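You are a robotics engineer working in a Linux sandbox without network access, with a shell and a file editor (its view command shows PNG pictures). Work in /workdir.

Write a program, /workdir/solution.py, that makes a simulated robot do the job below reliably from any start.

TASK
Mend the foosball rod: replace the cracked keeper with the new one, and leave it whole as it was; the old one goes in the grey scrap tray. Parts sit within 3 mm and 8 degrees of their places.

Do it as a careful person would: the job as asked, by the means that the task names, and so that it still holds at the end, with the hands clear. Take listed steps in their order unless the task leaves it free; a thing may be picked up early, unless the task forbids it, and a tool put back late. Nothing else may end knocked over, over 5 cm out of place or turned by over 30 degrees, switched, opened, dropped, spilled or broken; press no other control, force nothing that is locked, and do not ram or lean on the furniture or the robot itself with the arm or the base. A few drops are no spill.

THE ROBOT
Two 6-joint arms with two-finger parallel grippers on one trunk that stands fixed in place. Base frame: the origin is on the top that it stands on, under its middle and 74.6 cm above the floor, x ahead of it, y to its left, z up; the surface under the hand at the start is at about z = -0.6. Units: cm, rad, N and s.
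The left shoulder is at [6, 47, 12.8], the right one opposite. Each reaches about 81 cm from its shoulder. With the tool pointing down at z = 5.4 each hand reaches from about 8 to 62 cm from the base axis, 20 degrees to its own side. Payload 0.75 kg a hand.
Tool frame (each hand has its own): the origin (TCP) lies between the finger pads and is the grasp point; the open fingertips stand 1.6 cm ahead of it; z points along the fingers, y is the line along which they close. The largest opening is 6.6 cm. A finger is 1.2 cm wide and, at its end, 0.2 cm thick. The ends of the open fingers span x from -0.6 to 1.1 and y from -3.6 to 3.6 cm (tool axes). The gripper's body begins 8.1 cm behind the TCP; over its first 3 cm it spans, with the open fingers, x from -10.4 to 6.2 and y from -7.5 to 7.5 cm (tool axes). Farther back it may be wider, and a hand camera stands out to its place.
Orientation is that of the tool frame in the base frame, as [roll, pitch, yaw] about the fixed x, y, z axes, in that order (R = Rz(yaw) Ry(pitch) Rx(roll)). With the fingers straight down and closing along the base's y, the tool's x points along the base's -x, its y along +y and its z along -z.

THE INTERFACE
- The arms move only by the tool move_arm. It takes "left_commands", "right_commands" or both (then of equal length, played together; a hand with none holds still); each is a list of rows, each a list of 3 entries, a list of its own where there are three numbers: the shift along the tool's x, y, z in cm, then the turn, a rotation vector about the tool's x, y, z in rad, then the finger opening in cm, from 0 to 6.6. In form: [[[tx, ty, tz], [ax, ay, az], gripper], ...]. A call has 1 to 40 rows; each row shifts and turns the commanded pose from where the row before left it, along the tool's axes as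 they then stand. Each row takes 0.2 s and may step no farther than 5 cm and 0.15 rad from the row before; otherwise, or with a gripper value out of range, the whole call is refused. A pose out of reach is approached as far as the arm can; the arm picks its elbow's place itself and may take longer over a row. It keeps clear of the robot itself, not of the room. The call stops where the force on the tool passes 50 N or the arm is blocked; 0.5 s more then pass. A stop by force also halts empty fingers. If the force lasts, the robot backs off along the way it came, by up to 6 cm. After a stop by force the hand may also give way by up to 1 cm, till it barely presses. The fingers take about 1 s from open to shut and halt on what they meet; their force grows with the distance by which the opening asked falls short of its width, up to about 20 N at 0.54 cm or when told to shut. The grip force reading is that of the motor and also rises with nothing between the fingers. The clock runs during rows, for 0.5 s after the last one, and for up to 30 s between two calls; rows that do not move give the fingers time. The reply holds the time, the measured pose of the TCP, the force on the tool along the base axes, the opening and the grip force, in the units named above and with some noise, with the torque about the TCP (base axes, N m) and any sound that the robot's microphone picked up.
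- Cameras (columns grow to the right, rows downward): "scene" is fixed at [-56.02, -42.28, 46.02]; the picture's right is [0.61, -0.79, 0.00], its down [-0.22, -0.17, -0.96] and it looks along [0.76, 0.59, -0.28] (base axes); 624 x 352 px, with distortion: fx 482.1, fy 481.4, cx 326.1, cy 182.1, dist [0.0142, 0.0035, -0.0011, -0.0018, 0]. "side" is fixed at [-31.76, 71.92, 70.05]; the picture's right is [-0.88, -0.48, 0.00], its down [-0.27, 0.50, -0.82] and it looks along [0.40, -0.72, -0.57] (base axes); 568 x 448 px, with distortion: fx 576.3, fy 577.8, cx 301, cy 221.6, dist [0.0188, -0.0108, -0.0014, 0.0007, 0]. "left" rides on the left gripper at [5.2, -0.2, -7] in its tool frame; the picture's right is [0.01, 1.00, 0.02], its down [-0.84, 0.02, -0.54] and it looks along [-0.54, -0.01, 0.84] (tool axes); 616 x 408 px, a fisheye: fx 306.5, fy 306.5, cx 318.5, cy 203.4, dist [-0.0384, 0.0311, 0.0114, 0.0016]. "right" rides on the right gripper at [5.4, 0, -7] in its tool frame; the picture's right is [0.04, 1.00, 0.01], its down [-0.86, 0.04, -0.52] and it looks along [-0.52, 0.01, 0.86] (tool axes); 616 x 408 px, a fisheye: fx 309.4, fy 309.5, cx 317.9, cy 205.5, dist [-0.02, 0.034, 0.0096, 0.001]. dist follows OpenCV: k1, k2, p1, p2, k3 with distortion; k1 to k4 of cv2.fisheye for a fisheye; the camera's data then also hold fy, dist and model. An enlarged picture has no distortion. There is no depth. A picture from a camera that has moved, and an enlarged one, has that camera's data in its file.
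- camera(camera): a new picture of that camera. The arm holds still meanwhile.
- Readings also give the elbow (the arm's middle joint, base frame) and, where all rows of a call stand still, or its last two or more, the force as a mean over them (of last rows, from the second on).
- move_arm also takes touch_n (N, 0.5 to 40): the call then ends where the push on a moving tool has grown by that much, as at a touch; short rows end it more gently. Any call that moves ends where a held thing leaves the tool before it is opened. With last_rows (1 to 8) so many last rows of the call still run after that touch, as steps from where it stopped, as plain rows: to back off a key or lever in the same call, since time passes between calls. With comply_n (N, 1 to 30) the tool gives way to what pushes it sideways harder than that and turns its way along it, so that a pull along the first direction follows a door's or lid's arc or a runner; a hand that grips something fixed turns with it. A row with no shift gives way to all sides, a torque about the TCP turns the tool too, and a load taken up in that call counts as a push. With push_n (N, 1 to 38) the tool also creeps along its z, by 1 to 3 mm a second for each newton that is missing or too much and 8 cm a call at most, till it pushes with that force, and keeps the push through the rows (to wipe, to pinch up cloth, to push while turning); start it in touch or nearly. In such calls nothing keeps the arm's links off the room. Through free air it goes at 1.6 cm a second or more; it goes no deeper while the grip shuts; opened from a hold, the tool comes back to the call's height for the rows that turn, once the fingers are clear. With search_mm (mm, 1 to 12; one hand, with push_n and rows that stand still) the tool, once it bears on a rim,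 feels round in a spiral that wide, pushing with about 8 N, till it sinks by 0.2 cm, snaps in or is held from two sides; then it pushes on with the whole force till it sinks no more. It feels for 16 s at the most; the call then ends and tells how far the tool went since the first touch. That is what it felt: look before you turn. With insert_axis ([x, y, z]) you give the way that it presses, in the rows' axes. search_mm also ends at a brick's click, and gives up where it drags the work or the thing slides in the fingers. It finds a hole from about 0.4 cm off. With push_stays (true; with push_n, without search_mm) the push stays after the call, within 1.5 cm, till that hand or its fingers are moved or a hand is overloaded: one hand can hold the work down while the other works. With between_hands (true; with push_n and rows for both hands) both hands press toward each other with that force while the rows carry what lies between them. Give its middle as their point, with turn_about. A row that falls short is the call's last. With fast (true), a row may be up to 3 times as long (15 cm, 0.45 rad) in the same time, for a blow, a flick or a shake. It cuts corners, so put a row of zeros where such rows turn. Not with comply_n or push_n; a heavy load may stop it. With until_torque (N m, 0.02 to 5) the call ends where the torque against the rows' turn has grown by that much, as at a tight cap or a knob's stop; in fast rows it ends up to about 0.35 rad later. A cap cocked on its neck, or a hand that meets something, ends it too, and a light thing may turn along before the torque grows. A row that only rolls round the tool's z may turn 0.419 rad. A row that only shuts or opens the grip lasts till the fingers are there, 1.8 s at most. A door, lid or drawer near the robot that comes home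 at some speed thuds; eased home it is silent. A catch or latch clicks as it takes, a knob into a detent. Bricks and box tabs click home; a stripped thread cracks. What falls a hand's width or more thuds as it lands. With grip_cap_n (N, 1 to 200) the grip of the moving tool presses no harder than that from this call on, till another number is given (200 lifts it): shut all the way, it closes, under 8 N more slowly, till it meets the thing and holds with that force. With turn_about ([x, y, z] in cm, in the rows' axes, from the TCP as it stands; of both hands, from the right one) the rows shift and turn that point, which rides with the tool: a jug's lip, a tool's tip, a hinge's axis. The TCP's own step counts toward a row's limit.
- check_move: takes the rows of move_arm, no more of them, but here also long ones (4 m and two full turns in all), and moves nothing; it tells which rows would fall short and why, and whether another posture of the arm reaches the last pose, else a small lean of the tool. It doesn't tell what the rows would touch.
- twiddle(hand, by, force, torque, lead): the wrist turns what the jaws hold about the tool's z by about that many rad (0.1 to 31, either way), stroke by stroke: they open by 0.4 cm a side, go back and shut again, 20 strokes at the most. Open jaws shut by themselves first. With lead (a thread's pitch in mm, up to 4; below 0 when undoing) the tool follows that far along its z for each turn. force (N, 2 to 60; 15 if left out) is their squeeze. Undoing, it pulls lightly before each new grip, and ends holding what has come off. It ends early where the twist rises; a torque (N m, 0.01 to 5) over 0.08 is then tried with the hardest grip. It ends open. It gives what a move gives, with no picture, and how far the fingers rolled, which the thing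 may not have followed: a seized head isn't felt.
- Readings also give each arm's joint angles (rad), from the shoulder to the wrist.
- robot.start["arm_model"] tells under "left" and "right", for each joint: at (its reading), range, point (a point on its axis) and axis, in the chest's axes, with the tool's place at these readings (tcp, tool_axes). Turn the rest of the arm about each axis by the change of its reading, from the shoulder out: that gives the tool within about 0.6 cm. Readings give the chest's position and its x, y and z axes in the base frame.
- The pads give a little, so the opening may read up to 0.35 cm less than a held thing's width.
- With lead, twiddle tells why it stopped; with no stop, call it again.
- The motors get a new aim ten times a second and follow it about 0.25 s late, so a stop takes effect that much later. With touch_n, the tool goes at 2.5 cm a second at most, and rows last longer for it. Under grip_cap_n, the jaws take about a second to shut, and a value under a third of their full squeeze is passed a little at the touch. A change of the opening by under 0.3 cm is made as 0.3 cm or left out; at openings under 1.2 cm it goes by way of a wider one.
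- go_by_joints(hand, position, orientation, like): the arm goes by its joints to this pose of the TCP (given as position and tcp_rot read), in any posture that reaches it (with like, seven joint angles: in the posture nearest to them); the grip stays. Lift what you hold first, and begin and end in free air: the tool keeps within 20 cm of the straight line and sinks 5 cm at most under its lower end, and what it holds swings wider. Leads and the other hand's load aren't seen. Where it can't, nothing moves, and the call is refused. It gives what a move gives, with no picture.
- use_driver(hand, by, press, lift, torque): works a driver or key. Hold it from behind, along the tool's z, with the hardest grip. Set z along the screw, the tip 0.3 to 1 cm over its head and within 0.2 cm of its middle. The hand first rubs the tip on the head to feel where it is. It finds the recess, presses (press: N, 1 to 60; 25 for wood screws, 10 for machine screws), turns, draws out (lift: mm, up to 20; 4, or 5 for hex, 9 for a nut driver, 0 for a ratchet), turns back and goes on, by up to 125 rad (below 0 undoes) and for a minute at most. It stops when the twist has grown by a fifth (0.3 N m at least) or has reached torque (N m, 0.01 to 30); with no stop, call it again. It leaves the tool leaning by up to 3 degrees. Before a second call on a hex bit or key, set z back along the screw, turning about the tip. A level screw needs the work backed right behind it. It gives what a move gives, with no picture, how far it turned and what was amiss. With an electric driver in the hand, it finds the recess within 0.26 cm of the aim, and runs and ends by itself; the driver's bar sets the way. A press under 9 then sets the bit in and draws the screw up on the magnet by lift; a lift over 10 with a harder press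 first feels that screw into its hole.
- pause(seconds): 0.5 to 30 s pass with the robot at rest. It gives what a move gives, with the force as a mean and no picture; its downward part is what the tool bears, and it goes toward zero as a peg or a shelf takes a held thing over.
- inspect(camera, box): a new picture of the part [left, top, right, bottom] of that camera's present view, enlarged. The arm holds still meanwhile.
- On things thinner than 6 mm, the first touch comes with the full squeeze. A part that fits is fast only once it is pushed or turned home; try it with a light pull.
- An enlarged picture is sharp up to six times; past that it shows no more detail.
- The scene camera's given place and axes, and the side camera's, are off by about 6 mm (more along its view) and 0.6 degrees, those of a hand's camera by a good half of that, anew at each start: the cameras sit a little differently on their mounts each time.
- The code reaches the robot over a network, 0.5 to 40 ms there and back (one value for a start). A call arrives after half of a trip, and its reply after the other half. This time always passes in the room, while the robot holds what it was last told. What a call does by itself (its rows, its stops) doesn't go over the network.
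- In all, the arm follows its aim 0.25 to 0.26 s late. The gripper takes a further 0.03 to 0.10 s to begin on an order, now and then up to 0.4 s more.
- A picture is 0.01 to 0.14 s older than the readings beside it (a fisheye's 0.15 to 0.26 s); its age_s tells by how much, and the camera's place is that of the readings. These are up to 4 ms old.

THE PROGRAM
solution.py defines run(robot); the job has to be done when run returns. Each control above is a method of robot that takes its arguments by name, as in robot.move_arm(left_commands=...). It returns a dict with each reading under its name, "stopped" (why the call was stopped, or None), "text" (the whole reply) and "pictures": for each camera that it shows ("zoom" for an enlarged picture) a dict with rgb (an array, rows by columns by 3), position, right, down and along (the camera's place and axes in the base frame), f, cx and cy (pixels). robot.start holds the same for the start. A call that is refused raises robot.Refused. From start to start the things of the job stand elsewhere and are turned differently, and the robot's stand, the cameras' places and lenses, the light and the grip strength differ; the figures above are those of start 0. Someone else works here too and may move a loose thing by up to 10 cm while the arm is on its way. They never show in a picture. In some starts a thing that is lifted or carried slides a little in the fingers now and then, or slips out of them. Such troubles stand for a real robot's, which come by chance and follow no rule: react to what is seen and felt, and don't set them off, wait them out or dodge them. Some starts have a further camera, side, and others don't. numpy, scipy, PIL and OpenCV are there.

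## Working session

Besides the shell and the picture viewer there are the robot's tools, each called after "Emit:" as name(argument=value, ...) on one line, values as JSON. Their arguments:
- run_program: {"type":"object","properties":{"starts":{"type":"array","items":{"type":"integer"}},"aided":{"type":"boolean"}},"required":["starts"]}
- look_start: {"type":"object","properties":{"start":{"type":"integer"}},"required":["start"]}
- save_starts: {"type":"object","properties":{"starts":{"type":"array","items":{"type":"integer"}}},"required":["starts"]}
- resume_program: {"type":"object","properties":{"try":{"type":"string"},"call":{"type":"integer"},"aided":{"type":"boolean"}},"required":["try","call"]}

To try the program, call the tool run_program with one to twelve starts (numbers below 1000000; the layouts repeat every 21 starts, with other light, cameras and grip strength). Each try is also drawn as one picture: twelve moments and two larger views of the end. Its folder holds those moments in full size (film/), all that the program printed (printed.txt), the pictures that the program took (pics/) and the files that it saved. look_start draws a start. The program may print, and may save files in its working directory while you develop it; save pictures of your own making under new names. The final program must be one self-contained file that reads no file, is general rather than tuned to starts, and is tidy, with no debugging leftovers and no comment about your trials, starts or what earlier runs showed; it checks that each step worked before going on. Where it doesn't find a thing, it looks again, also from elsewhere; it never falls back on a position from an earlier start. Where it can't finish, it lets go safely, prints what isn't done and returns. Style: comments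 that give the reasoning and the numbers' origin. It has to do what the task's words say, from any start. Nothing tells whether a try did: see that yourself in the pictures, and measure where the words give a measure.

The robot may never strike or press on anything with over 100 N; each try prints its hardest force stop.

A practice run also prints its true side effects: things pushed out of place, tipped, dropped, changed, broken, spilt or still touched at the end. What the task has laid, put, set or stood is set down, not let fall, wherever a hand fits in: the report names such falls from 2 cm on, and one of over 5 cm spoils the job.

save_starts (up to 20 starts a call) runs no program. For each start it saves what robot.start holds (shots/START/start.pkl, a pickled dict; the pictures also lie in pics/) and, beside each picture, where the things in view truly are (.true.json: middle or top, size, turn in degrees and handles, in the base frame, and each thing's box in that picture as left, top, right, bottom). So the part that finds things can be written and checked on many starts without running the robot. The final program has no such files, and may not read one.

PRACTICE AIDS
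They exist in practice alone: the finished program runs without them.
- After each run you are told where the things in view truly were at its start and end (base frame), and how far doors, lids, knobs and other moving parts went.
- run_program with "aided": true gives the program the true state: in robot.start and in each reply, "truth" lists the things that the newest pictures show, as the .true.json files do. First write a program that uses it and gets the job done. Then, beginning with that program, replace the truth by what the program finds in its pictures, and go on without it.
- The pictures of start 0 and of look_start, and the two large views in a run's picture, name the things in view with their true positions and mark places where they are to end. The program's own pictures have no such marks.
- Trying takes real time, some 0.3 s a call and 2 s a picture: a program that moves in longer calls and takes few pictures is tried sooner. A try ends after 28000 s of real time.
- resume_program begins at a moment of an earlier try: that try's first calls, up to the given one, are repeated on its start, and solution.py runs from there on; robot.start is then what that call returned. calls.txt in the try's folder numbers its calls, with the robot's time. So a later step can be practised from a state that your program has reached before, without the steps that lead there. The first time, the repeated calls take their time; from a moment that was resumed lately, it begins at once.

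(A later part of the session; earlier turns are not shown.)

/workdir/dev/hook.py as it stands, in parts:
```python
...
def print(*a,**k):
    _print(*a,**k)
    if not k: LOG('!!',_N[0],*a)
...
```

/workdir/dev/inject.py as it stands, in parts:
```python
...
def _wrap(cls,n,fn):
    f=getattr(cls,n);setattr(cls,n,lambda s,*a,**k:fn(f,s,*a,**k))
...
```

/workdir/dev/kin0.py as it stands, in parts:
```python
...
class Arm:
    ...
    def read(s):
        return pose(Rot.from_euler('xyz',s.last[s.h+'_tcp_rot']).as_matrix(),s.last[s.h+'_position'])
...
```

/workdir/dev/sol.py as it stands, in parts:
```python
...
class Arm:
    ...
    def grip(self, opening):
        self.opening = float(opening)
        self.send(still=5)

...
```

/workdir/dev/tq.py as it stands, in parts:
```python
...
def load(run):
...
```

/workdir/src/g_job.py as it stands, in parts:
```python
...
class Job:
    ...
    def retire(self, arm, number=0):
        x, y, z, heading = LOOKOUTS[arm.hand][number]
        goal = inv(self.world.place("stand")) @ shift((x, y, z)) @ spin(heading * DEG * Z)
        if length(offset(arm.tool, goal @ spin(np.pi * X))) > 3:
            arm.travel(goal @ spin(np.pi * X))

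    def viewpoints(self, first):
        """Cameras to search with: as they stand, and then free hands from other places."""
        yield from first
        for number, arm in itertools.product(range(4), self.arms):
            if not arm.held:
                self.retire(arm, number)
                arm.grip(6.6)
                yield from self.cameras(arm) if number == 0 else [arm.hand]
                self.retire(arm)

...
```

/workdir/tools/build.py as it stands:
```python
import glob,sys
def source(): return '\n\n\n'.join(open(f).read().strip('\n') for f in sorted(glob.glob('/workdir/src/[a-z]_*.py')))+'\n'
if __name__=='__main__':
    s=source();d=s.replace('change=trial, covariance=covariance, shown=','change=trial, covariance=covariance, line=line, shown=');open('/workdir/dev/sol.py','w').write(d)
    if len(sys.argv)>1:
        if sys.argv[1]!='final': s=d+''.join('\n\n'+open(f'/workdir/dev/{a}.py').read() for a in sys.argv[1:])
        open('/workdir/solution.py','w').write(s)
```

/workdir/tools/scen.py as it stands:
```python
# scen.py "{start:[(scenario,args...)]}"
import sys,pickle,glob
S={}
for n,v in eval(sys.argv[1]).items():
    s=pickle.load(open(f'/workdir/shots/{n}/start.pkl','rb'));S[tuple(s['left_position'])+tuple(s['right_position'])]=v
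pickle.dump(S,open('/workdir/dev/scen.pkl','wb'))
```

```bash
cd /workdir && cat src/e_arm.py
```

```text
# ---------------------------------------------------------------------------
# Moving. Goals are true poses of the tool in the stand's frame.
# ---------------------------------------------------------------------------

class Setback(Exception):
    """A step didn't work out; it may be tried again."""


class Arm:
    # The joints are springs. These rates (N cm per rad) come from the force read
    # against the command's lead while pressing on something fixed.
    SPRINGS = 100 * np.array([130, 110, 300, 90, 120, 15])

    def __init__(self, robot, world, hand):
        self.robot, self.world, self.hand, self.chain = robot, world, hand, world.chains[hand]
        self.opening = self.gap = 6.6
        self.held = None
        self.force, self.heard = np.zeros(3), ""
        self.lead = np.zeros(6)  # how far each joint's command is ahead of it
        self.barred = []  # poses that have proved bad, as where the hand met something

    @property
    def angles(self):
        return self.world.angles[self.hand]

    @property
    def tool(self):
        return self.world.place(self.hand, "stand")

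    def posture(self, goals, seed=None):
        """The readings at which the tool truly stands at these goals."""
        if seed is None:  # elbow up and tool down, as at the start
            seed = self.chain.at * (1, 0, 0, 0, 0, 0) + (0, 0, 1.5, 0, 1.4, 0)
        goals = self.world.place("stand") @ goals @ inv(self.world.frames[self.hand].local)
        return self.chain.solve(goals, seed) - self.world.offsets[self.hand]

    def slack(self, angles):
        """How far friction leaves each joint behind its command, in rad: half of what
        is lost when it turns round. At the shoulder it grows with the load, that is with
        the reach. A tenth less is allowed for, so that the tool doesn't overshoot."""
        tool, joints, _ = self.chain.forward(angles)
        reach = length(((tool[:3, 3] + joints[4]) / 2 - joints[1])[:2])
        return np.array([2, 4 + 0.26 * reach, 5.5, 2, 2, 1.5]) / 1000

    def send(self, aims=(), still=3):
        """One call that takes the command through these postures. Still rows at its
        end let the arm come to rest for the reading, and for the next picture, which is
        a quarter of a second old. False if it was cut short."""
        aims = np.array([self.angles + self.lead, *aims])
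        # Making up for sag can lengthen a step past a row's limit; it then gets two rows.
        steps = offset(self.chain.tool(aims), self.chain.tool(np.roll(aims, -1, 0)))[:-1]
        long = np.nonzero((length(steps[:, :3]) > 4.9) | (length(steps[:, 3:]) > 0.145))[0]
        tools = self.chain.tool(np.insert(aims, long + 1, (aims[long] + aims[long + 1]) / 2, 0))
        motions = [offset(a, b) for a, b in zip(tools, tools[1:])] + [np.zeros(6)] * still
        rows = [[motion[:3].tolist(), motion[3:].tolist(), self.opening] for motion in motions]
        reply = self.robot.move_arm(**{self.hand + "_commands": rows})
        for hand in HANDS:
            self.world.follow(hand, read_tool(reply, hand),
                              np.array(reply[hand + "_joint angles"])[JOINTS])
        self.gap = reply[self.hand + "_finger_gap"]
        self.world.frames[self.hand].shape = hand_shape(round(self.gap, 1))
        force = reply.get(self.hand + "_mean force", reply[self.hand + "_wrist_force"])
        self.force = np.array(force) @ self.world.place("stand")[:3, :3]
        self.heard += reply["text"]
        self.lead = aims[-1] - self.angles
        if reply["stopped"] or "out of reach" in reply["text"]:
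            # The command didn't get there; the springs' tension tells where it stayed.
            tool, rates = self.chain.rates(self.angles)
            load = np.array([force, 100 * np.array(reply[self.hand + "_wrist_torque"])])
            self.lead = -(load @ tool[:3, :3]).ravel() @ rates / self.SPRINGS
            return False
        return True

    def play(self, path):
        """Goes through these postures, a row for each, with each joint's command ahead
        by its slack in the direction in which it is to go. False if it was cut short."""
        for part in np.array_split(path, 1 + len(path) // 34):
            start, before, lead, wanted, aims = self.angles, self.angles, self.lead, self.lead, []
            for angles in part:
                # Steps under 1.5 mrad, a count of the encoder, don't turn a joint round.
                going, slack = np.abs(angles - before) > 0.0015, self.slack(angles)
                wanted = np.where(going, np.sign(angles - before) * slack, wanted)
                before = np.where(going, angles, before)
                lead = wanted.clip(lead - slack, lead + slack)  # all at once, it would jerk
                aims.append(angles + lead)
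            if not self.send(aims + [part[-1] + wanted]):
                self.lead = self.lead.clip(-slack, slack)
                return False
            behind = (self.chain.tool(part[-1]) - self.chain.tool(self.angles))[:3, 3]
            against = -unit(behind) @ self.world.place("stand")[:3, :3] @ self.force
            if length(behind) > 2.5 and against > 8:
                return False  # twice as far behind as sag explains, and something pushes back
            # A joint that stuck is somewhere within its slack. One that moved trails by
            # just that, and whatever else it lacks is sag, which the next move makes up.
            stuck = np.abs(self.angles - start) < 0.002
            self.lead = np.where(stuck, self.lead.clip(-slack, slack), wanted)
        return True

    def relax(self):
        """Takes the command back to where the tool is, so that it presses no more."""
        slack = self.slack(self.angles) / 2
        self.send(self.angles + np.linspace(self.lead, self.lead.clip(-slack, slack), 5)[1:])
        self.lead = self.lead.clip(-2 * slack, 2 * slack)  # a tool that followed was free

    def slide(self, way, distance, limit, until=None, lane=(-0.4, 0.4)):
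        """Moves a guided part this far along a unit vector, and ends early at a force
        (N, as read) or a sound. The hand gives way to the guide within a lane: more
        than 4 mm aside is no error of calibration, but the arm's sag."""
        start, self.heard, gone, moved, push, stuck = self.tool, "", 0, 0, 0, False
        for _ in range(int(2 * distance) + 20):
            spare, rest = limit + self.force @ way, distance - gone
            if rest <= 0 or spare < 0 or push > limit + 8 or until and until in self.heard:
                break
            # Steps grow while they go through, and shrink toward what is to be met.
            step = min(max(moved, 0) + 0.3, np.clip(rest / 4, 0.3, 1.5), rest + 0.1)
            # Each starts where the guide has put the tool, so that no side force builds up.
            aside = ((self.tool - start)[:3, 3] - gone * way).clip(*lane)
            goal = self.posture(shift(aside + (gone + step) * way) @ start, self.angles)
            if self.chain.leeway(goal) < 0:
                break
            rates = self.chain.rates(goal + self.world.offsets[self.hand])[1]
            along = np.r_[way @ start[:3, :3], 0, 0, 0]
            tension = along @ rates / self.SPRINGS  # each joint's lead for a newton of push
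            free = np.sign(np.linalg.solve(rates, along)) * self.slack(goal)
            # Where it sticks, a rock through the joints' slack lets them yield to the guide.
            rock = (0, -1, -1, 0, 1) if stuck else (1,)
            aims = goal + push * tension + np.outer(rock, free)
            whole = self.send([(self.angles + self.lead + aims[0]) / 2, *aims])
            moved = (self.tool - start)[:3, 3] @ way - gone
            gone, stuck = gone + moved, moved < 0.4 * step
            if stuck and not whole:
                break
            more = 4 if stuck else (step - moved) / (along @ rates @ tension)
            push = max(push + min(more, 4, limit + 1 + self.force @ way), 0)
        self.relax()

    def line(self, goal, step=1.0):
        """Takes the tool straight to a goal, so many cm a row. False if it was cut short."""
        motion = offset(self.tool, goal)
        count = 2 + int(max(length(motion[:3]) / step, length(motion[3:]) / 0.08))
        path = self.posture(nudged(self.tool, np.linspace(0, motion, count + 1)[1:]), self.angles)
        if not (np.abs(np.diff(path, axis=0, prepend=[self.angles])) < 1).all():
            raise Setback("a place is out of reach")
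        return self.play(path)

    def settle(self, goal, within):
        """Goes straight to a goal in free air and corrects by the readings."""
        before = np.inf
        for count in range(8):
            miss = offset(goal, self.tool)
            miss = max(length(miss[:3]), 7 * length(miss[3:]))  # turns count by a keeper's reach
            # Friction reads as up to 7 N upward, and two moves overcome any slack.
            borne = count > 0 and self.force[2] > 14
            if borne or count > 2 and miss > max(2 * within, 0.6, 0.7 * before):
                break
            if miss < within * (1 + count // 4) or count == 7:
                return
            if not self.line(goal):
                break
            before = miss
        self.barred.append(goal)
        self.line(self.tool @ shift(-2 * Z))
        raise Setback("the hand met something")

    def grip(self, opening):
        self.opening = float(opening)
        self.send(still=5)

    def clearance(self, postures, ignore=(), gap=None, load=None, fine=False, pushing=False):
        """For each posture, the least distance (up to 3 cm) from the hand and the
        forearm, and from a load (name, pose in the hand), to everything else. In fine
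        moves the fingers' ends are placed three times better than the rest."""
        world, skin = self.world, hand_shape(round(self.gap if gap is None else gap, 1)).skin
        if load:
            skin = np.vstack([skin, apply(load[1], PARTS[load[0]].shape.skin)])
        girth = np.repeat([0, 4.8, 3], [len(skin), 5, 7])  # the forearm is thick at the wrist
        worth = np.r_[np.where(fine & (skin[:, 2] > -2), 3, 1), np.ones(12)]

        def limb(angles):
            tools, joints, _ = self.chain.forward(angles)
            forearm = np.linspace(joints[:, 4], joints[:, 2], 12, axis=1)
            return np.concatenate([apply(tools, skin), forearm], axis=1)

        def least(distances):
            return (worth * (distances - girth)).min(1).clip(max=3)

        def apart(points, name):
            shape, local = world.frames[name].shape, apply(inv(world.place(name)), points)
            beyond = np.maximum(local - shape.corners.max(0), shape.corners.min(0) - local)
            distances = length(beyond.clip(0))
            near = distances < 3 + girth
            distances[near] = np.min([solid.distance(local[near]) for solid in shape.solids], 0)
            return distances
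        points = limb(postures + world.offsets[self.hand])
        room = apply(inv(world.place("stand")), points)[..., 2] - TABLE
        # By check_move, the arm's own pedestal takes up 10.5 cm round its first axis.
        room[:, :-12] = room[:, :-12].clip(
            max=length(points[:, :-12, :2] - self.chain.points[0, :2]) - 10.5)
        own = {self.hand, self.hand + " forearm", self.held}
        for name in set(world.bodies()) - own - {"post", *ignore}:
            room = np.minimum(room, apart(points, name))
        # The robot itself keeps the arm half a centimetre off the post. In doing so it
        # goes by the readings, so these must be clear as well as the true pose.
        post = least(np.minimum(apart(points, "post") + (0 if pushing else 0.5),
                                apart(limb(postures), "post")))
        if pushing:
            # The command then leads by 3 mm of slack. The pin's head points at the post,
            # though, so where nothing better is to be had that half centimetre may be used up.
            post = np.maximum(post - 0.3, (post + 0.5) / 4)
        return np.minimum(least(room), post)

    def load_room(self, goals, load, ignore):
        """The least distance from a load to the parts that stand off the rod."""
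        world, room = self.world, np.full(len(goals), 3.0)
        for name in set(world.bodies()) & set(PARTS) - {load[0], *ignore}:
            place = world.place(name, "stand")
            if length(place[1:3, 3] - PARTS[name].seat[1:3, 3]) > 0.7:
                points = apply(inv(place) @ goals @ load[1], PARTS[load[0]].shape.skin)
                room = np.min([room] + [solid.distance(points).min(1)
                                        for solid in world.frames[name].shape.solids], 0)
        return room

    def merit(self, goals, ignore=(), gap=None, load=None):
        """How good each tool pose is: clear of things (in cm, up to 1.5), within easy
        reach, and not much tilted. Below 0 it won't do."""
        merits = np.full(goals.shape[:-2], -9.0)
        chosen = goals[..., 2, 2] < -0.3
        if chosen.any():
            postures = self.posture(goals[chosen])
            leeway = self.chain.leeway(postures)
            chosen[chosen] = usable = leeway > 0.06
            if usable.any():
                room = self.clearance(postures[usable], ignore, gap, fine=True,
                                      pushing=bool(load)).clip(max=1.5)
                if load:  # it is meant to touch the rod, or the table, but nothing loose
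                    room = np.minimum(room, self.load_room(goals[chosen], load, ignore))
                ease = ramp(leeway[usable], -0.2, 0.35) * (0.6 - 0.4 * goals[chosen][:, 2, 2])
                ease *= 0.9 - 0.1 * postures[usable, 1]  # leaning out, the shoulder sticks more
                for barred in self.barred:
                    miss = offset(barred, goals[chosen])
                    ease *= np.where(length(miss[:, :3]) + 10 * length(miss[:, 3:]) < 4, 0.2, 1)
                merits[chosen] = np.minimum(room, room * ease)
        return merits

    def spaced(self, corners):
        """Postures along straight lines between these, a row apart, easing in and out."""
        fine = np.vstack([np.linspace(a, b, 20) for a, b in zip(corners, corners[1:])])
        tools = self.chain.tool(fine)
        steps = offset(tools[:-1], tools[1:])
        # Down among the things it goes slower, since a stop by force comes 0.25 s late.
        pace = np.interp(tools[1:, 2, 3], (14, 22), (1.2, 2))
        rows = np.maximum(length(steps[:, :3]) / pace, length(steps[:, 3:]) / 0.075)
        rows = np.cumsum(np.r_[0, rows])
        marks = rows[-1] * (1 - np.cos(np.linspace(0, np.pi, int(rows[-1]) + 3)[1:])) / 2
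        return np.column_stack([np.interp(marks, rows, joint) for joint in fine.T])

    def way_out(self, angles, load):
        """From a tight place, the posture 3 cm on in the direction with the most room."""
        if self.clearance(angles[None], load=load)[0] > 1.5:
            return angles
        steps = shift(3 * BOUNDS[BOUNDS[:, 2] >= 0])
        options = self.chain.solve(steps @ self.chain.tool(angles), angles)
        options = np.vstack([angles, options[self.chain.leeway(options) > 0.02]])
        room = sum(self.clearance(angles + share * (options - angles), load=load) / share
                   for share in (0.2, 0.5, 1))
        return options[room.argmax()]

    def travel(self, goal):
        """Goes to a goal by the joints, over or round whatever is in the way."""
        ends = np.array([self.angles, self.posture(goal)])
        if self.chain.leeway(ends[1]) <= 0:
            raise Setback("a place is out of reach")
        load = self.held and (self.held, self.world.place(self.held, self.hand))
        room, places = self.clearance(ends, load=load), self.chain.tool(ends)[:, :3, 3]
        gates = np.array([self.way_out(angles, load) for angles in ends])

        def route(corners):
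            path = self.spaced([ends[0], gates[0], *corners, gates[1], ends[1]])
            # 2 cm of room are wanted, but near the ends only what there is.
            away = length(self.chain.tool(path)[:, None, :3, 3] - places)
            lack = (room - 0.3 + 0.1 * away).min(1).clip(max=2) - self.clearance(path, load=load)
            return SimpleNamespace(corners=corners, path=path, lack=lack.clip(0))
        best = route(gates)
        for attempt in range(1, 200):  # over ever higher lifts, then variations of the best
            if not best.lack.any():
                break
            corners = best.corners + RANDOM.normal(0, RANDOM.uniform(0.03, 0.25), (2, 6))
            if attempt < 6:
                vias = shift(3 * attempt * Z) @ self.chain.tool(gates)
                vias[:, 2, 3] = vias[:, 2, 3].clip(max=28)  # higher, the wrist can't point down
                corners = self.chain.solve(vias, gates)
            if (self.chain.leeway(corners) > 0.02).all():
                best = min(best, route(corners), key=lambda way: way.lack @ way.lack)
        if best.lack.max() > 1:
            raise Setback("no free way for the arm")
        if not self.play(best.path):
            raise Setback("the arm was stopped on its way")
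```

```bash
cd /workdir && python3 - <<'E'
p='src/g_job.py';s=open(p).read()
a='''        """Cameras to search with: as they stand, and then free hands from other places."""
        yield from first
        for number, arm in itertools.product(range(4), self.arms):
            if not arm.held:
                self.retire(arm, number)
                arm.grip(6.6)
'''
b='''        """Cameras to search with: as they stand, and then the hands' from other places."""
        yield from first
        for number, arm in itertools.product(range(4), self.arms):
            if arm.held in (None, "pin"):  # anything bigger fills the view
                self.retire(arm, number)
                if not arm.held:
                    arm.grip(6.6)
'''
assert a in s
open(p,'w').write(s.replace(a,b))
E
python3 -c "
import pickle;S=pickle.load(open('dev/scen.pkl','rb'));print(list(S.values()))"
ls shots | tr '\n' ' '
python3 tools/scen.py "{10:[('move','tray',6,-5),('noside',)],17:[('move','tray',-5,6),('noside',)]}" && python3 tools/build.py hook inject
```

```text
[[('noside',), ('nolay',)], [('move', 'tray', 2.5, -1)], [('noside',), ('move', 'tray', -1, -3)], [('noside',)], [('move', 'tray', 4, 2)], [('noside',)]]
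0 1 10 11 12 13 14 15 16 17 18 19 2 21 22 23 24 25 26 27 28 29 3 30 31 32 33 4 42 46 5 51 52 54 6 63 67 7 8 9 
```

Emit:
run_program(starts=[10,17], aided=true)

```text
start 10: the program ran to its end; ended at 594 s after 425 calls; force stops 0; side effects: none; picture: runs/046_start10/film.png
truly, at the start (base frame, cm): new keeper middle [11.7, -24.4, 5.6], turned -17.0 degrees; yellow lock pin middle [12.0, -5.3, 9.1], turned -97.0 degrees; black end bumper middle [11.3, -17.9, 9.1], turned 83.0 degrees; cracked keeper middle [12.9, -5.5, 7.0], turned -97.0 degrees; grey scrap tray top [2.0, 14.8, -0.5], turned -101.0 degrees; leaflet middle [30.9, -2.9, 12.3], turned -104.0 degrees
truly, at the end (base frame, cm): new keeper middle [12.9, -5.4, 7.0], turned -98.0 degrees; yellow lock pin middle [12.0, -5.3, 9.1], turned -97.0 degrees; black end bumper middle [11.3, -17.9, 9.1], turned -7.0 degrees; cracked keeper middle [2.7, 16.0, 1.3], turned 55.0 degrees; grey scrap tray top [2.0, 14.7, -0.5], turned -101.0 degrees; leaflet middle [30.9, -2.9, 12.3], turned -104.0 degrees; figure holder middle [-6.5, -14.6, 0.8], turned -50.0 degrees; grey scrap tray middle [2.0, 14.7, 0.8], turned -101.0 degrees
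SCENARIO [('move', 'tray', 6, -5), ('noside',)]
MOVED tray
Setback: the cracked keeper needs a better grip.
The rod is mended.

start 17: the program ran to its end; ended at 538 s after 382 calls; force stops 0; side effects: none; picture: runs/046_start17/film.png
truly, at the start (base frame, cm): new keeper middle [20.3, 0.2, 5.7], turned 94.0 degrees; yellow lock pin middle [9.8, -0.6, 9.1], turned -100.0 degrees; black end bumper middle [8.6, -13.1, 9.1], turned 80.0 degrees; cracked keeper middle [10.8, -0.8, 7.0], turned -100.0 degrees; grey scrap tray top [-0.4, 20.0, -0.5], turned -105.0 degrees; leaflet middle [38.3, 1.4, 12.4], turned -97.0 degrees; figure holder middle [-4.5, -13.1, 0.8], turned -49.0 degrees
truly, at the end (base frame, cm): new keeper middle [10.8, -0.7, 7.0], turned 80.0 degrees; yellow lock pin middle [9.9, -0.6, 9.2], turned -100.0 degrees; black end bumper middle [8.6, -13.1, 9.1], turned 170.0 degrees; cracked keeper middle [-0.3, 21.1, 1.3], turned 77.0 degrees; grey scrap tray top [-0.7, 19.4, -0.5], turned -105.0 degrees; figure holder middle [-4.5, -13.1, 0.8], turned -49.0 degrees; grey scrap tray middle [-0.7, 19.4, 0.9], turned -105.0 degrees; leaflet middle [38.3, 1.4, 12.4], turned -97.0 degrees
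SCENARIO [('move', 'tray', -5, 6), ('noside',)]
MOVED tray
Setback: the cracked keeper needs a better grip.
The rod is mended.
```

```bash
cd /workdir && for r in 046_start10 046_start17; do echo == $r; grep -n -i "tray\|!!\|retire" runs/$r/log.txt | cut -c1-170 | head -50; done
```

```text
== 046_start10
1:!! 0 SCENARIO [('move', 'tray', 6, -5), ('noside',)]
2:1 t7 l survey>retire>travel 34 p [22.04 31.92 14.46] F [ 5. -4.  4.] g 6.6 0.1
5:3 t14 r survey>retire>travel 29 p [ 16.01 -26.07  14.25] F [3. 6. 4.] g 6.6 0.1
70:28 t26 l survey>retire>travel 16 p [-32.54 -10.78  14.88] F [5. 2. 2.] g 6.6 0.1
71:29 pic left survey>locate_tray>find
73:30 pic left survey>locate_tray>find
74:       #41 le tray95 c94 n 154 d [-0.01 -0.21 -0.66] [ 0.5 -0.5  0.4] s 1.0
75:       #42 le tray91 c90 n 149 d [ 0.14 -0.28 -0.09] [ 0.2 -0.3  0.8] s 1.0
76:       #43 le tray63 c68 n 157 d [ 0.11 -0.06 -0.41] [ 0.7 -0.9 -0.2] s 1.0
77:       #44 le tray75 c81 n 148 d [ 0.13 -0.56 -0.27] [ 0.2 -0.6  0.8] s 1.0
78:       #45 le tray86 c93 n 152 d [ 0.37 -0.1  -0.22] [0.3 0.4 0.4] s 1.0
79:       #46 le tray100 c98 n 148 d [ 0.46 -0.27 -0.06] [0.1 0.  0.8] s 1.0
80:       #47 le tray80 c85 n 156 d [ 0.45  0.2  -0.08] [0.2 0.1 0.7] s 1.0
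81:       #48 le tray88 c91 n 146 d [ 0.5  -0.49 -0.01] [ 0.1 -0.1  0.8] s 1.0
82:       #49 le tray82 c89 n 147 d [-0.36 -0.17 -0.41] [0.5 0.3 0.2] s 1.0
83:       #50 le tray88 c93 n 153 d [-0.23 -0.27 -0.01] [0.2 0.2 0.7] s 1.0
84:       #51 le tray51 c64 n 157 d [-0.24 -0.11 -0.11] [0.3 0.1 0.3] s 1.0
85:       #52 le tray83 c85 n 151 d [-0.14 -0.46  0.16] [ 0.  -0.   0.9] s 1.0
86:       #53 le tray83 c87 n 150 d [ 0.71 -0.06 -0.02] [0.2 1.1 0.3] s 1.0
87:       #54 le tray100 c99 n 149 d [ 0.77 -0.25  0.09] [0.2 0.9 0.5] s 1.0
88:       #55 le tray80 c85 n 159 d [0.79 0.26 0.16] [0.1 0.8 0.6] s 1.0
89:       #56 le tray96 c93 n 146 d [ 0.84 -0.43  0.26] [0.  0.7 0.8] s 1.0
90:31 pic left survey>locate_tray>find
91:       #57 le tray50 c72 n 149 d [ 0.81  0.1  -0.01] [ 0.6  0.3 -2.8] s 1.0
92:       #58 le tray53 c73 n 149 d [ 0.83 -0.13 -0.01] [ 0.6  0.2 -2.8] s 1.0
93:       #59 le tray63 c62 n 147 d [4.75 0.13 0.1 ] [ 0.6  0.8 -2.6] s 1.0
94:       #60 le tray44 c69 n 153 d [ 0.16 -0.39  0.  ] [ 0.3  0.  -3.2] s 1.0
95:       #61 le tray48 c74 n 148 d [0.65 0.06 0.  ] [ 0.3  0.2 -3.2] s 1.0
96:       #62 le tray59 c61 n 143 d [ 4.42 -0.37  0.12] [ 0.6  0.7 -2.9] s 1.0
97:       #63 le tray47 c74 n 148 d [ 0.69  0.3  -0.  ] [ 0.3  0.2 -3.2] s 1.0
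98:       #64 le tray49 c73 n 147 d [ 0.59 -0.41 -0.  ] [ 0.4  0.1 -3.2] s 1.0
99:       #65 le tray19 c58 n 152 d [-0.75 -0.75 -0.  ] [ 0.1 -0.2 24.5] s 1.0
100:       #66 le tray50 c71 n 152 d [ 1.05 -0.11 -0.02] [ 0.7  0.4 -2.5] s 1.0
101:       #67 le tray23 c60 n 154 d [-1.29 -0.66 -0.  ] [ 0.  -0.3 27.6] s 1.0
102:       #68 le tray49 c69 n 154 d [ 0.68 -0.36 -0.02] [ 0.6  0.3 -2.6] s 1.0
103:       #69 le tray61 c64 n 140 d [ 4.09 -0.1   0.09] [ 0.6  0.8 -2.9] s 1.0
104:       #70 le tray63 c65 n 140 d [ 4.11 -0.34  0.11] [ 0.6  0.8 -2.8] s 1.0
105:       #71 le tray61 c66 n 143 d [4.12 0.13 0.09] [ 0.5  0.8 -2.8] s 1.0
106:       #72 le tray46 c73 n 148 d [ 0.22 -0.4  -0.02] [ 0.2  0.1 -3.4] s 1.0
107:32 pic left survey>locate_tray>find
108:33 pic left survey>locate_tray>find
109:       #73 le tray52 c84 n 177 d [-0.22  0.1  -0.02] [-0.2  0.1 -1. ] s 1.0
110:       #74 le tray53 c84 n 177 d [-0.22  0.34 -0.02] [-0.2  0.1 -1. ] s 1.0
111:       #75 le tray54 c85 n 180 d [-0.23 -0.15 -0.01] [-0.2  0.1 -1. ] s 1.0
112:       #76 le tray52 c83 n 176 d [-0.21  0.58 -0.03] [-0.2  0.  -1. ] s 1.0
113:       #77 le tray54 c75 n 173 d [0.1  0.1  0.03] [-0.3  0.1 -1.1] s 1.0
114:       #78 le tray54 c75 n 171 d [0.12 0.34 0.  ] [-0.2  0.  -1.2] s 1.0
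115:       #79 le tray55 c76 n 173 d [ 0.08 -0.12  0.08] [-0.3  0.1 -1.2] s 1.0
116:       #80 le tray54 c75 n 174 d [0.11 0.59 0.04] [-0.3  0.1 -1.1] s 1.0
117:       #81 le tray51 c87 n 187 d [-0.57  0.11 -0.01] [-0.2  0.1 -1.1] s 1.0
== 046_start17
1:!! 0 SCENARIO [('move', 'tray', -5, 6), ('noside',)]
2:1 t7 l survey>retire>travel 34 p [21.94 32.11 14.46] F [ 4. -3.  4.] g 6.6 0.1
5:3 t14 r survey>retire>travel 29 p [ 15.97 -26.17  14.41] F [3. 5. 4.] g 6.6 0.0
59:28 t24 l survey>retire>travel 16 p [-28.15  -9.17  14.35] F [5. 2. 2.] g 6.6 0.1
60:29 pic left survey>locate_tray>find
62:30 pic left survey>locate_tray>find
63:       #30 le tray78 c83 n 187 d [0.07 3.37 0.01] [-0.3 -0.  -0.9] s 1.0
64:       #31 le tray79 c75 n 181 d [ 0.04  2.76 -0.09] [-0.4  0.1 -0.9] s 1.0
65:       #32 le tray91 c77 n 185 d [ 0.04  2.24 -0.03] [-0.2  0.  -0.9] s 1.0
66:       #33 le tray100 c99 n 175 d [0.07 2.91 0.07] [-0.2 -0.1 -0.9] s 1.0
67:       #34 le tray68 c74 n 183 d [ 0.39  2.55 -0.17] [-0.2 -0.2 -0.7] s 1.0
68:       #35 le tray77 c76 n 179 d [ 0.38  2.78 -0.17] [-0.2 -0.1 -0.9] s 1.0
69:       #36 le tray89 c77 n 186 d [ 0.38  2.24 -0.04] [-0.2  0.  -0.9] s 1.0
70:       #37 le tray95 c98 n 177 d [0.42 2.91 0.05] [-0.1 -0.2 -0.8] s 1.0
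71:       #38 le tray79 c83 n 186 d [-0.25  3.37 -0.15] [-0.1 -0.5 -0.8] s 1.0
72:       #39 le tray82 c78 n 178 d [-0.29  2.82 -0.24] [-0.1 -0.3 -1. ] s 1.0
73:       #40 le tray91 c76 n 187 d [-0.28  2.26 -0.12] [-0.  -0.3 -0.8] s 1.0
74:       #41 le tray100 c99 n 177 d [-0.24  2.93 -0.01] [ 0.1 -0.5 -0.8] s 1.0
75:       #42 le tray71 c74 n 182 d [ 0.74  2.53 -0.21] [-0.1 -0.3 -0.7] s 1.0
76:       #43 le tray77 c79 n 179 d [ 0.73  2.81 -0.26] [-0.  -0.3 -0.9] s 1.0
77:       #44 le tray86 c75 n 188 d [ 0.73  2.25 -0.09] [-0.1 -0.1 -0.9] s 1.0
78:       #45 le tray94 c98 n 176 d [0.77 2.9  0.05] [-0.1 -0.2 -0.9] s 1.0
79:31 pic left survey>locate_tray>find
80:       #46 le tray48 c61 n 201 d [ 0.34 -0.71 -0.25] [-0.  -0.2 -1. ] s 1.0
81:       #47 le tray83 c89 n 204 d [ 0.32 -0.72 -0.43] [-0.2 -0.3 -1.2] s 1.0
82:       #48 le tray92 c78 n 216 d [ 0.33 -1.38 -0.03] [-0.1  0.  -0.9] s 1.0
83:       #49 le tray100 c99 n 204 d [ 0.37 -0.71  0.07] [-0.  -0.1 -0.8] s 1.0
84:       #50 le tray72 c75 n 209 d [ 0.68 -1.07 -0.21] [ 0.  -0.2 -0.8] s 1.0
85:       #51 le tray85 c87 n 203 d [ 0.66 -0.73 -0.41] [-0.2 -0.2 -1.1] s 1.0
86:       #52 le tray89 c78 n 214 d [ 0.68 -1.37 -0.09] [ 0.  -0.1 -0.9] s 1.0
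87:       #53 le tray94 c99 n 202 d [ 0.71 -0.71  0.05] [ 0.1 -0.2 -0.8] s 1.0
88:       #54 le tray54 c62 n 201 d [ 0.   -0.69 -0.28] [-0.  -0.3 -1.1] s 1.0
89:       #55 le tray90 c88 n 202 d [-0.02 -0.72 -0.38] [-0.2 -0.2 -1.2] s 1.0
90:       #56 le tray92 c76 n 214 d [ 0.01 -1.35 -0.14] [ 0.1 -0.4 -0.8] s 1.0
91:       #57 le tray100 c99 n 202 d [ 0.05 -0.69 -0.02] [ 0.3 -0.5 -0.8] s 1.0
92:       #58 le tray48 c61 n 200 d [ 1.02 -0.71 -0.32] [-0.  -0.3 -0.8] s 1.0
93:       #59 le tray91 c94 n 200 d [ 1.   -0.69 -0.53] [-0.2 -0.3 -1. ] s 1.0
94:       #60 le tray88 c76 n 216 d [ 1.03 -1.37 -0.11] [ 0.  -0.1 -0.8] s 1.0
95:       #61 le tray94 c99 n 204 d [ 1.06 -0.72  0.05] [ 0.1 -0.2 -0.8] s 1.0
96:32 pic left survey>locate_tray>find
97:       #62 le tray62 c73 n 159 d [-0.36 -0.07  0.01] [-0.2  0.1 -0.9] s 1.0
98:       #63 le tray61 c74 n 160 d [-0.35  0.16  0.02] [-0.2 -0.1 -0.9] s 1.0
99:       #64 le tray61 c73 n 161 d [-0.4  -0.31  0.03] [-0.1  0.1 -0.9] s 1.0
100:       #65 le tray59 c73 n 165 d [-0.41  0.41  0.01] [-0.2 -0.  -0.9] s 1.0
101:       #66 le tray60 c74 n 156 d [-0.37 -0.08 -0.02] [-0.2 -0.  -1. ] s 1.0
102:       #67 le tray61 c73 n 156 d [-0.24  0.16  0.  ] [-0.2 -0.1 -1. ] s 1.0
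103:       #68 le tray61 c74 n 157 d [-0.43 -0.32 -0.  ] [-0.2  0.  -0.9] s 1.0
104:       #69 le tray59 c72 n 163 d [-0.41  0.41 -0.02] [-0.1  0.  -0.9] s 1.0
105:       #70 le tray60 c73 n 164 d [-0.63 -0.08 -0.01] [-0.3 -0.2 -0.8] s 1.0
106:       #71 le tray60 c74 n 163 d [-0.68  0.16 -0.02] [-0.3 -0.1 -0.7] s 1.0
```

```bash
cd /workdir && for r in 046_start10 046_start17; do echo == $r; grep -E "^!!|viewpoints" runs/$r/log.txt | cut -c1-130 | head -14; done
```

```text
== 046_start10
!! 0 SCENARIO [('move', 'tray', 6, -5), ('noside',)]
!! 184 MOVED tray
!! 199 Setback: the cracked keeper needs a better grip.
!! 425 The rod is mended.
== 046_start17
!! 0 SCENARIO [('move', 'tray', -5, 6), ('noside',)]
!! 151 MOVED tray
!! 166 Setback: the cracked keeper needs a better grip.
!! 382 The rod is mended.
```

```bash
cd /workdir && cat >> dev/inject.py <<'E'
def _sc_losetray(n):
    """the tray is forgotten when the old keeper is first to be scrapped, and n searches fail"""
    c=[0,0]
    def g(f,s,*a):
        if not c[0]: c[:]=1,n;s.world.frames['tray'].shape=None;print('TRAY LOST')
        return f(s,*a)
    def h(f,s,names,camera,*a):
        if names==['tray'] and c[1]>0: c[1]-=1;return False
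        r=f(s,names,camera,*a)
        if names==['tray'] and c[0]: print('SOUGHT',camera,r)
        return r
    _wrap(Job,'scrap',g);_wrap(Eyes,'find',h)
E
python3 tools/scen.py "{10:[('losetray',4),('noside',)],17:[('losetray',6),('noside',)]}" && python3 tools/build.py hook inject
```

```text
(no output)
```

Emit:
run_program(starts=[10,17], aided=true)

```text
start 10: the program ran to its end; ended at 542 s after 394 calls; force stops 0; side effects: none; picture: runs/047_start10/film.png
truly, at the start (base frame, cm): new keeper middle [11.7, -24.4, 5.6], turned -17.0 degrees; yellow lock pin middle [12.0, -5.3, 9.1], turned -97.0 degrees; black end bumper middle [11.3, -17.9, 9.1], turned 83.0 degrees; cracked keeper middle [12.9, -5.5, 7.0], turned -97.0 degrees; grey scrap tray top [2.0, 14.8, -0.5], turned -101.0 degrees; leaflet middle [30.9, -2.9, 12.3], turned -104.0 degrees
truly, at the end (base frame, cm): new keeper middle [12.9, -5.4, 7.0], turned -97.0 degrees; yellow lock pin middle [12.0, -5.3, 9.1], turned -97.0 degrees; black end bumper middle [11.3, -17.9, 9.1], turned -7.0 degrees; cracked keeper middle [2.3, 13.7, 1.3], turned -77.0 degrees; grey scrap tray top [2.0, 15.0, -0.5], turned -101.0 degrees; leaflet middle [30.9, -2.9, 12.3], turned -104.0 degrees; figure holder middle [-6.5, -14.6, 0.8], turned -50.0 degrees; grey scrap tray middle [2.0, 15.0, 0.8], turned -101.0 degrees
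SCENARIO [('losetray', 4), ('noside',)]
TRAY LOST
SOUGHT left True
Setback: the arm was stopped on its way.
The rod is mended.

start 17: the program ran to its end; ended at 561 s after 428 calls; force stops 1, the hardest at 61 N; side effects: none; picture: runs/047_start17/film.png
truly, at the start (base frame, cm): new keeper middle [20.3, 0.2, 5.7], turned 94.0 degrees; yellow lock pin middle [9.8, -0.6, 9.1], turned -100.0 degrees; black end bumper middle [8.6, -13.1, 9.1], turned 80.0 degrees; cracked keeper middle [10.8, -0.8, 7.0], turned -100.0 degrees; grey scrap tray top [-0.4, 20.0, -0.5], turned -105.0 degrees; leaflet middle [38.3, 1.4, 12.4], turned -97.0 degrees; figure holder middle [-4.5, -13.1, 0.8], turned -49.0 degrees
truly, at the end (base frame, cm): new keeper middle [10.7, -0.7, 7.0], turned 80.0 degrees; yellow lock pin middle [9.9, -0.6, 9.2], turned -100.0 degrees; black end bumper middle [8.6, -13.1, 9.1], turned 170.0 degrees; cracked keeper middle [0.9, 16.9, 1.3], turned -78.0 degrees; grey scrap tray top [0.5, 18.3, -0.5], turned -104.0 degrees; figure holder middle [-4.5, -13.1, 0.8], turned -49.0 degrees; grey scrap tray middle [0.5, 18.3, 0.9], turned -104.0 degrees; leaflet middle [38.3, 1.4, 12.4], turned -97.0 degrees
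SCENARIO [('losetray', 6), ('noside',)]
Setback: the hand met something.
TRAY LOST
SOUGHT left False
Setback: the scrap tray is not to be seen.
SOUGHT left False
SOUGHT scene True
SOUGHT left False
SOUGHT scene False
SOUGHT left True
The rod is mended.
```

```bash
cd /workdir && for r in 047_start10 047_start17; do echo == $r; grep -E "^!!|viewpoints|STOP|stopped" runs/$r/log.txt | cut -c1-200 | head -40; done; cat tools/lg.sh
```

```text
== 047_start10
!! 0 SCENARIO [('losetray', 4), ('noside',)]
!! 181 TRAY LOST
182 t250 l step>scrap>locate_tray>viewpoints>retire>travel 15 p [-32.56 -11.27  15.  ] F [6. 2. 3.] g 1.64 33.5
!! 188 SOUGHT left True
!! 194 Setback: the arm was stopped on its way.
!! 394 The rod is mended.
== 047_start17
!! 0 SCENARIO [('losetray', 6), ('noside',)]
!! 123 Setback: the hand met something.
!! 164 TRAY LOST
165 t234 l step>scrap>locate_tray>viewpoints>retire>travel 15 p [-27.53  -9.93  14.62] F [5. 1. 2.] g 1.65 26.4
166 t238 l step>scrap>locate_tray>viewpoints>retire>travel 15 p [-34.5    4.92  14.79] F [-2. -5. -4.] g 1.65 26.2
167 t242 l step>scrap>locate_tray>viewpoints>retire>travel 19 p [-14.05   4.71  14.37] F [-7. -3. -3.] g 1.65 26.0
168 t247 l step>scrap>locate_tray>viewpoints>retire>travel 19 p [-34.35   4.81  15.1 ] F [3. 4. 3.] g 1.65 26.2
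169 t251 l step>scrap>locate_tray>viewpoints>retire>travel 20 p [-9.27  1.46 14.56] F [-8. -3. -5.] g 1.65 25.7
!! 175 SOUGHT left False
176 t258 l step>scrap>locate_tray>viewpoints>retire>travel 20 p [-34.41   4.87  14.68] F [3. 4. 3.] g 1.65 26.5
!! 176 Setback: the scrap tray is not to be seen.
!! 184 SOUGHT left False
!! 190 SOUGHT scene True
212 t311 r step>scrap>set_down>let_go 14 p [-13.8  -12.65  -5.72] F [-16.  -6. -10.] g 4.25 0.1 stopped in row 6 (right hand): the force on the tool passed its limit at 61 N (the readings are from aft
237 t326 r step>find>viewpoints>retire>travel 22 p [-3.01 -4.68  7.29] F [-10.  -0.  -1.] g 4.25 0.0
238 t330 r step>find>viewpoints>retire>travel 21 p [23.83  9.17 15.01] F [-7.  1.  3.] g 4.25 0.0
239 t333 r step>find>viewpoints>grip 5 p [23.83  9.16 15.01] F [-0. -0. -1.] g 6.6 0.1
249 t342 l step>find>viewpoints>retire>travel 15 p [-27.44  -9.82  14.65] F [6. 2. 3.] g 1.65 26.4
!! 412 SOUGHT left False
!! 418 SOUGHT scene False
419 t553 l check>locate_tray>viewpoints>grip 5 p [-34.56   4.96  14.98] F [4. 5. 3.] g 6.6 0.1
!! 425 SOUGHT left True
!! 428 The rod is mended.
#!/bin/bash
# lg.sh RUN from to [all]
awk -v a=$2 -v b=$3 '/^[0-9]/{n=$1} n>=a&&n<=b' /workdir/runs/$1/log.txt | { if [ -z "$4" ]; then grep -v "pic \|  #"; else cat; fi; } | sed -E 's/ +/ /g; s/\[ /[/g; s/ \]/]/g; s/\. / /g; s/\.\]/]/g; s/[a-z_]+>([a-z_]+>[a-z_]+)/\1/; s/[a-z_]+>([a-z_]+>[a-z_]+)/\1/' | cut -c1-${W:-150}
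```

```bash
cd /workdir && W=260 tools/lg.sh 047_start10 182 206; echo; W=200 tools/lg.sh 047_start17 115 128;  echo; W=200 tools/lg.sh 047_start17 190 214
```

```text
182 t250 l locate_tray>viewpoints>retire>travel 15 p [-32.56 -11.27 15] F [6 2 3] g 1.64 33.5
!! 188 SOUGHT left True
 => confirm tray True 16 [-18.68 -13.47 -9.99 -0.75 0.23 176.71] [16.86 11.86 7.1]
 => check_hold old [15.24 -0.3 3.69 0.11 0.39 -0.91] hand [0.08 -0.01 0.68] x [0.94 -0 0.34]
193 t267 r carry>travel 34 p [-5.23 1.44 18.22] F [11 -2 -6] g 2.73 32.6
194 t270 r carry>travel 34 p [-19.19 -24.65 20.67] F [2 2 2] g 2.73 33.1 right hand out of reach, approached as far as the arm can: row 12 (row 12: the arm is stretched; short by 1.6 cm and 0.035 rad)
!! 194 Setback: the arm was stopped on its way.
195 t272 r recover>relax 7 p [-19.75 -24.73 17.45] F [-17 -5 4] g 2.73 32.3
196 t279 r retire>travel 32 p [20.64 5.92 15.47] F [-6 2 2] g 2.73 32.9
197 t282 l retire>travel 15 p [-38.56 3.85 14.5] F [-2 -5 -4] g 1.64 32.9
 => confirm tray True 1 [-18.59 -13.5 -10.07 -0.52 -0.02 176.12] [16.86 11.86 7.1]
 => check_hold old [20.71 5.92 14.77 -4.2 23.48 16.89] hand [0.08 -0.01 0.68] x [0.94 -0 0.34]
202 t291 r carry>travel 34 p [-18.86 -9.79 2.26] F [-20 -1 1] g 2.73 33.0
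 => check_hold old [-18.95 -10.1 1.81 -10.79 32.29 -32.36] hand [0.07 -0.01 0.71] x [0.94 0 0.34]

 => stayed new [-2.57 9.18 -1.39 -0.24 -0.25 13.76]
119 t162 r take_mounted>take>settle 9 p [2.94 -0.14 2.86] F [7 -0 1] g 4.5 0.1
120 t163 r take_mounted>take>settle 6 p [2.65 0.09 3.06] F [4 0 1] g 4.5 0.0
122 t164 r take_mounted>take>settle 9 p [2.26 0.1 2.43] F [7 1 -0] g 4.5 0.1 right hand out of reach, approached as far as the arm can: row 2 (row 2: joint 6 at its end (1 is at the shoulder); short b
123 t166 r take_mounted>take>settle 7 p [3.35 0.28 3.06] F [-8 0 -2] g 4.5 0.1
!! 123 Setback: the hand met something.
124 t168 r recover>relax 7 p [3.38 0.27 3.03] F [-6 -1 -1] g 4.5 0.0
125 t171 r recover 11 p [7.32 0.44 7.71] F [-7 -1 -1] g 4.5 0.0
126 t176 r retire>travel 24 p [14.43 6.49 10.49] F [-2 -0 -5] g 4.5 0.0
127 t182 r retire>travel 23 p [23.94 9.33 14.82] F [-2 -0 -4] g 4.5 0.1

!! 190 SOUGHT scene True
 => confirm tray True 16 [-18.46 -14.71 -10.04 0.1 0.16 175.11] [18.23 11.37 7.1]
 => check_hold old [24.29 9.52 14.44 2.19 -9.36 20.76] hand [0.11 -0 0.52] x [0.99 -0 -0.17]
195 t282 r carry>travel 21 p [-4.17 2.22 15.8] F [9 0 -4] g 2.75 25.9
196 t287 r carry>travel 21 p [-20.78 -14.11 4.04] F [-15 -3 2] g 2.75 25.8
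 => check_hold old [-20.95 -14.34 3.42 -14.9 27.71 16.14] hand [0.11 -0 0.52] x [0.99 -0 -0.17]
 => confirm tray True 1 [-18.45 -14.71 -10.02 0.08 0.14 175.11] [18.23 11.37 7.1]
202 t290 r scrap>settle 8 p [-19.19 -13.5 1.26] F [-14 -2 -2] g 2.75 25.7
203 t292 r scrap>settle 7 p [-19.05 -13.45 2.32] F [-10 -2 -3] g 2.75 26.0
204 t294 r scrap>settle 9 p [-19.06 -13.54 -0.57] F [-1 -0 3] g 2.75 26.4
205 t296 r scrap>settle 6 p [-19.08 -13.52 -1.34] F [9 1 1] g 2.75 25.4
206 t300 r step>scrap 17 p [-15.71 -13.16 -5.44] F [1 1 7] g 2.75 26.3
207 t301 r set_down>slide 5 p [-15.64 -13.15 -5.75] F [1 0 8] g 2.75 25.8
208 t303 r set_down>slide 5 p [-15.68 -13.18 -5.79] F [1 0 11] g 2.75 26.3
209 t305 r set_down>slide 9 p [-15.67 -13.25 -5.85] F [-0 -2 20] g 2.75 25.9
210 t307 r set_down>slide>relax 7 p [-15.63 -13.24 -5.87] F [1 -1 8] g 2.75 25.7
211 t309 r set_down>let_go>grip 5 p [-15.61 -13.37 -5.7] F [-2 -1 1] g 4.25 0.1
212 t311 r set_down>let_go 14 p [-13.8 -12.65 -5.72] F [-16 -6 -10] g 4.25 0.1 stopped in row 6 (right hand): the force on the tool passed its limit at 61 N (the readings are from after the stop) (han
```

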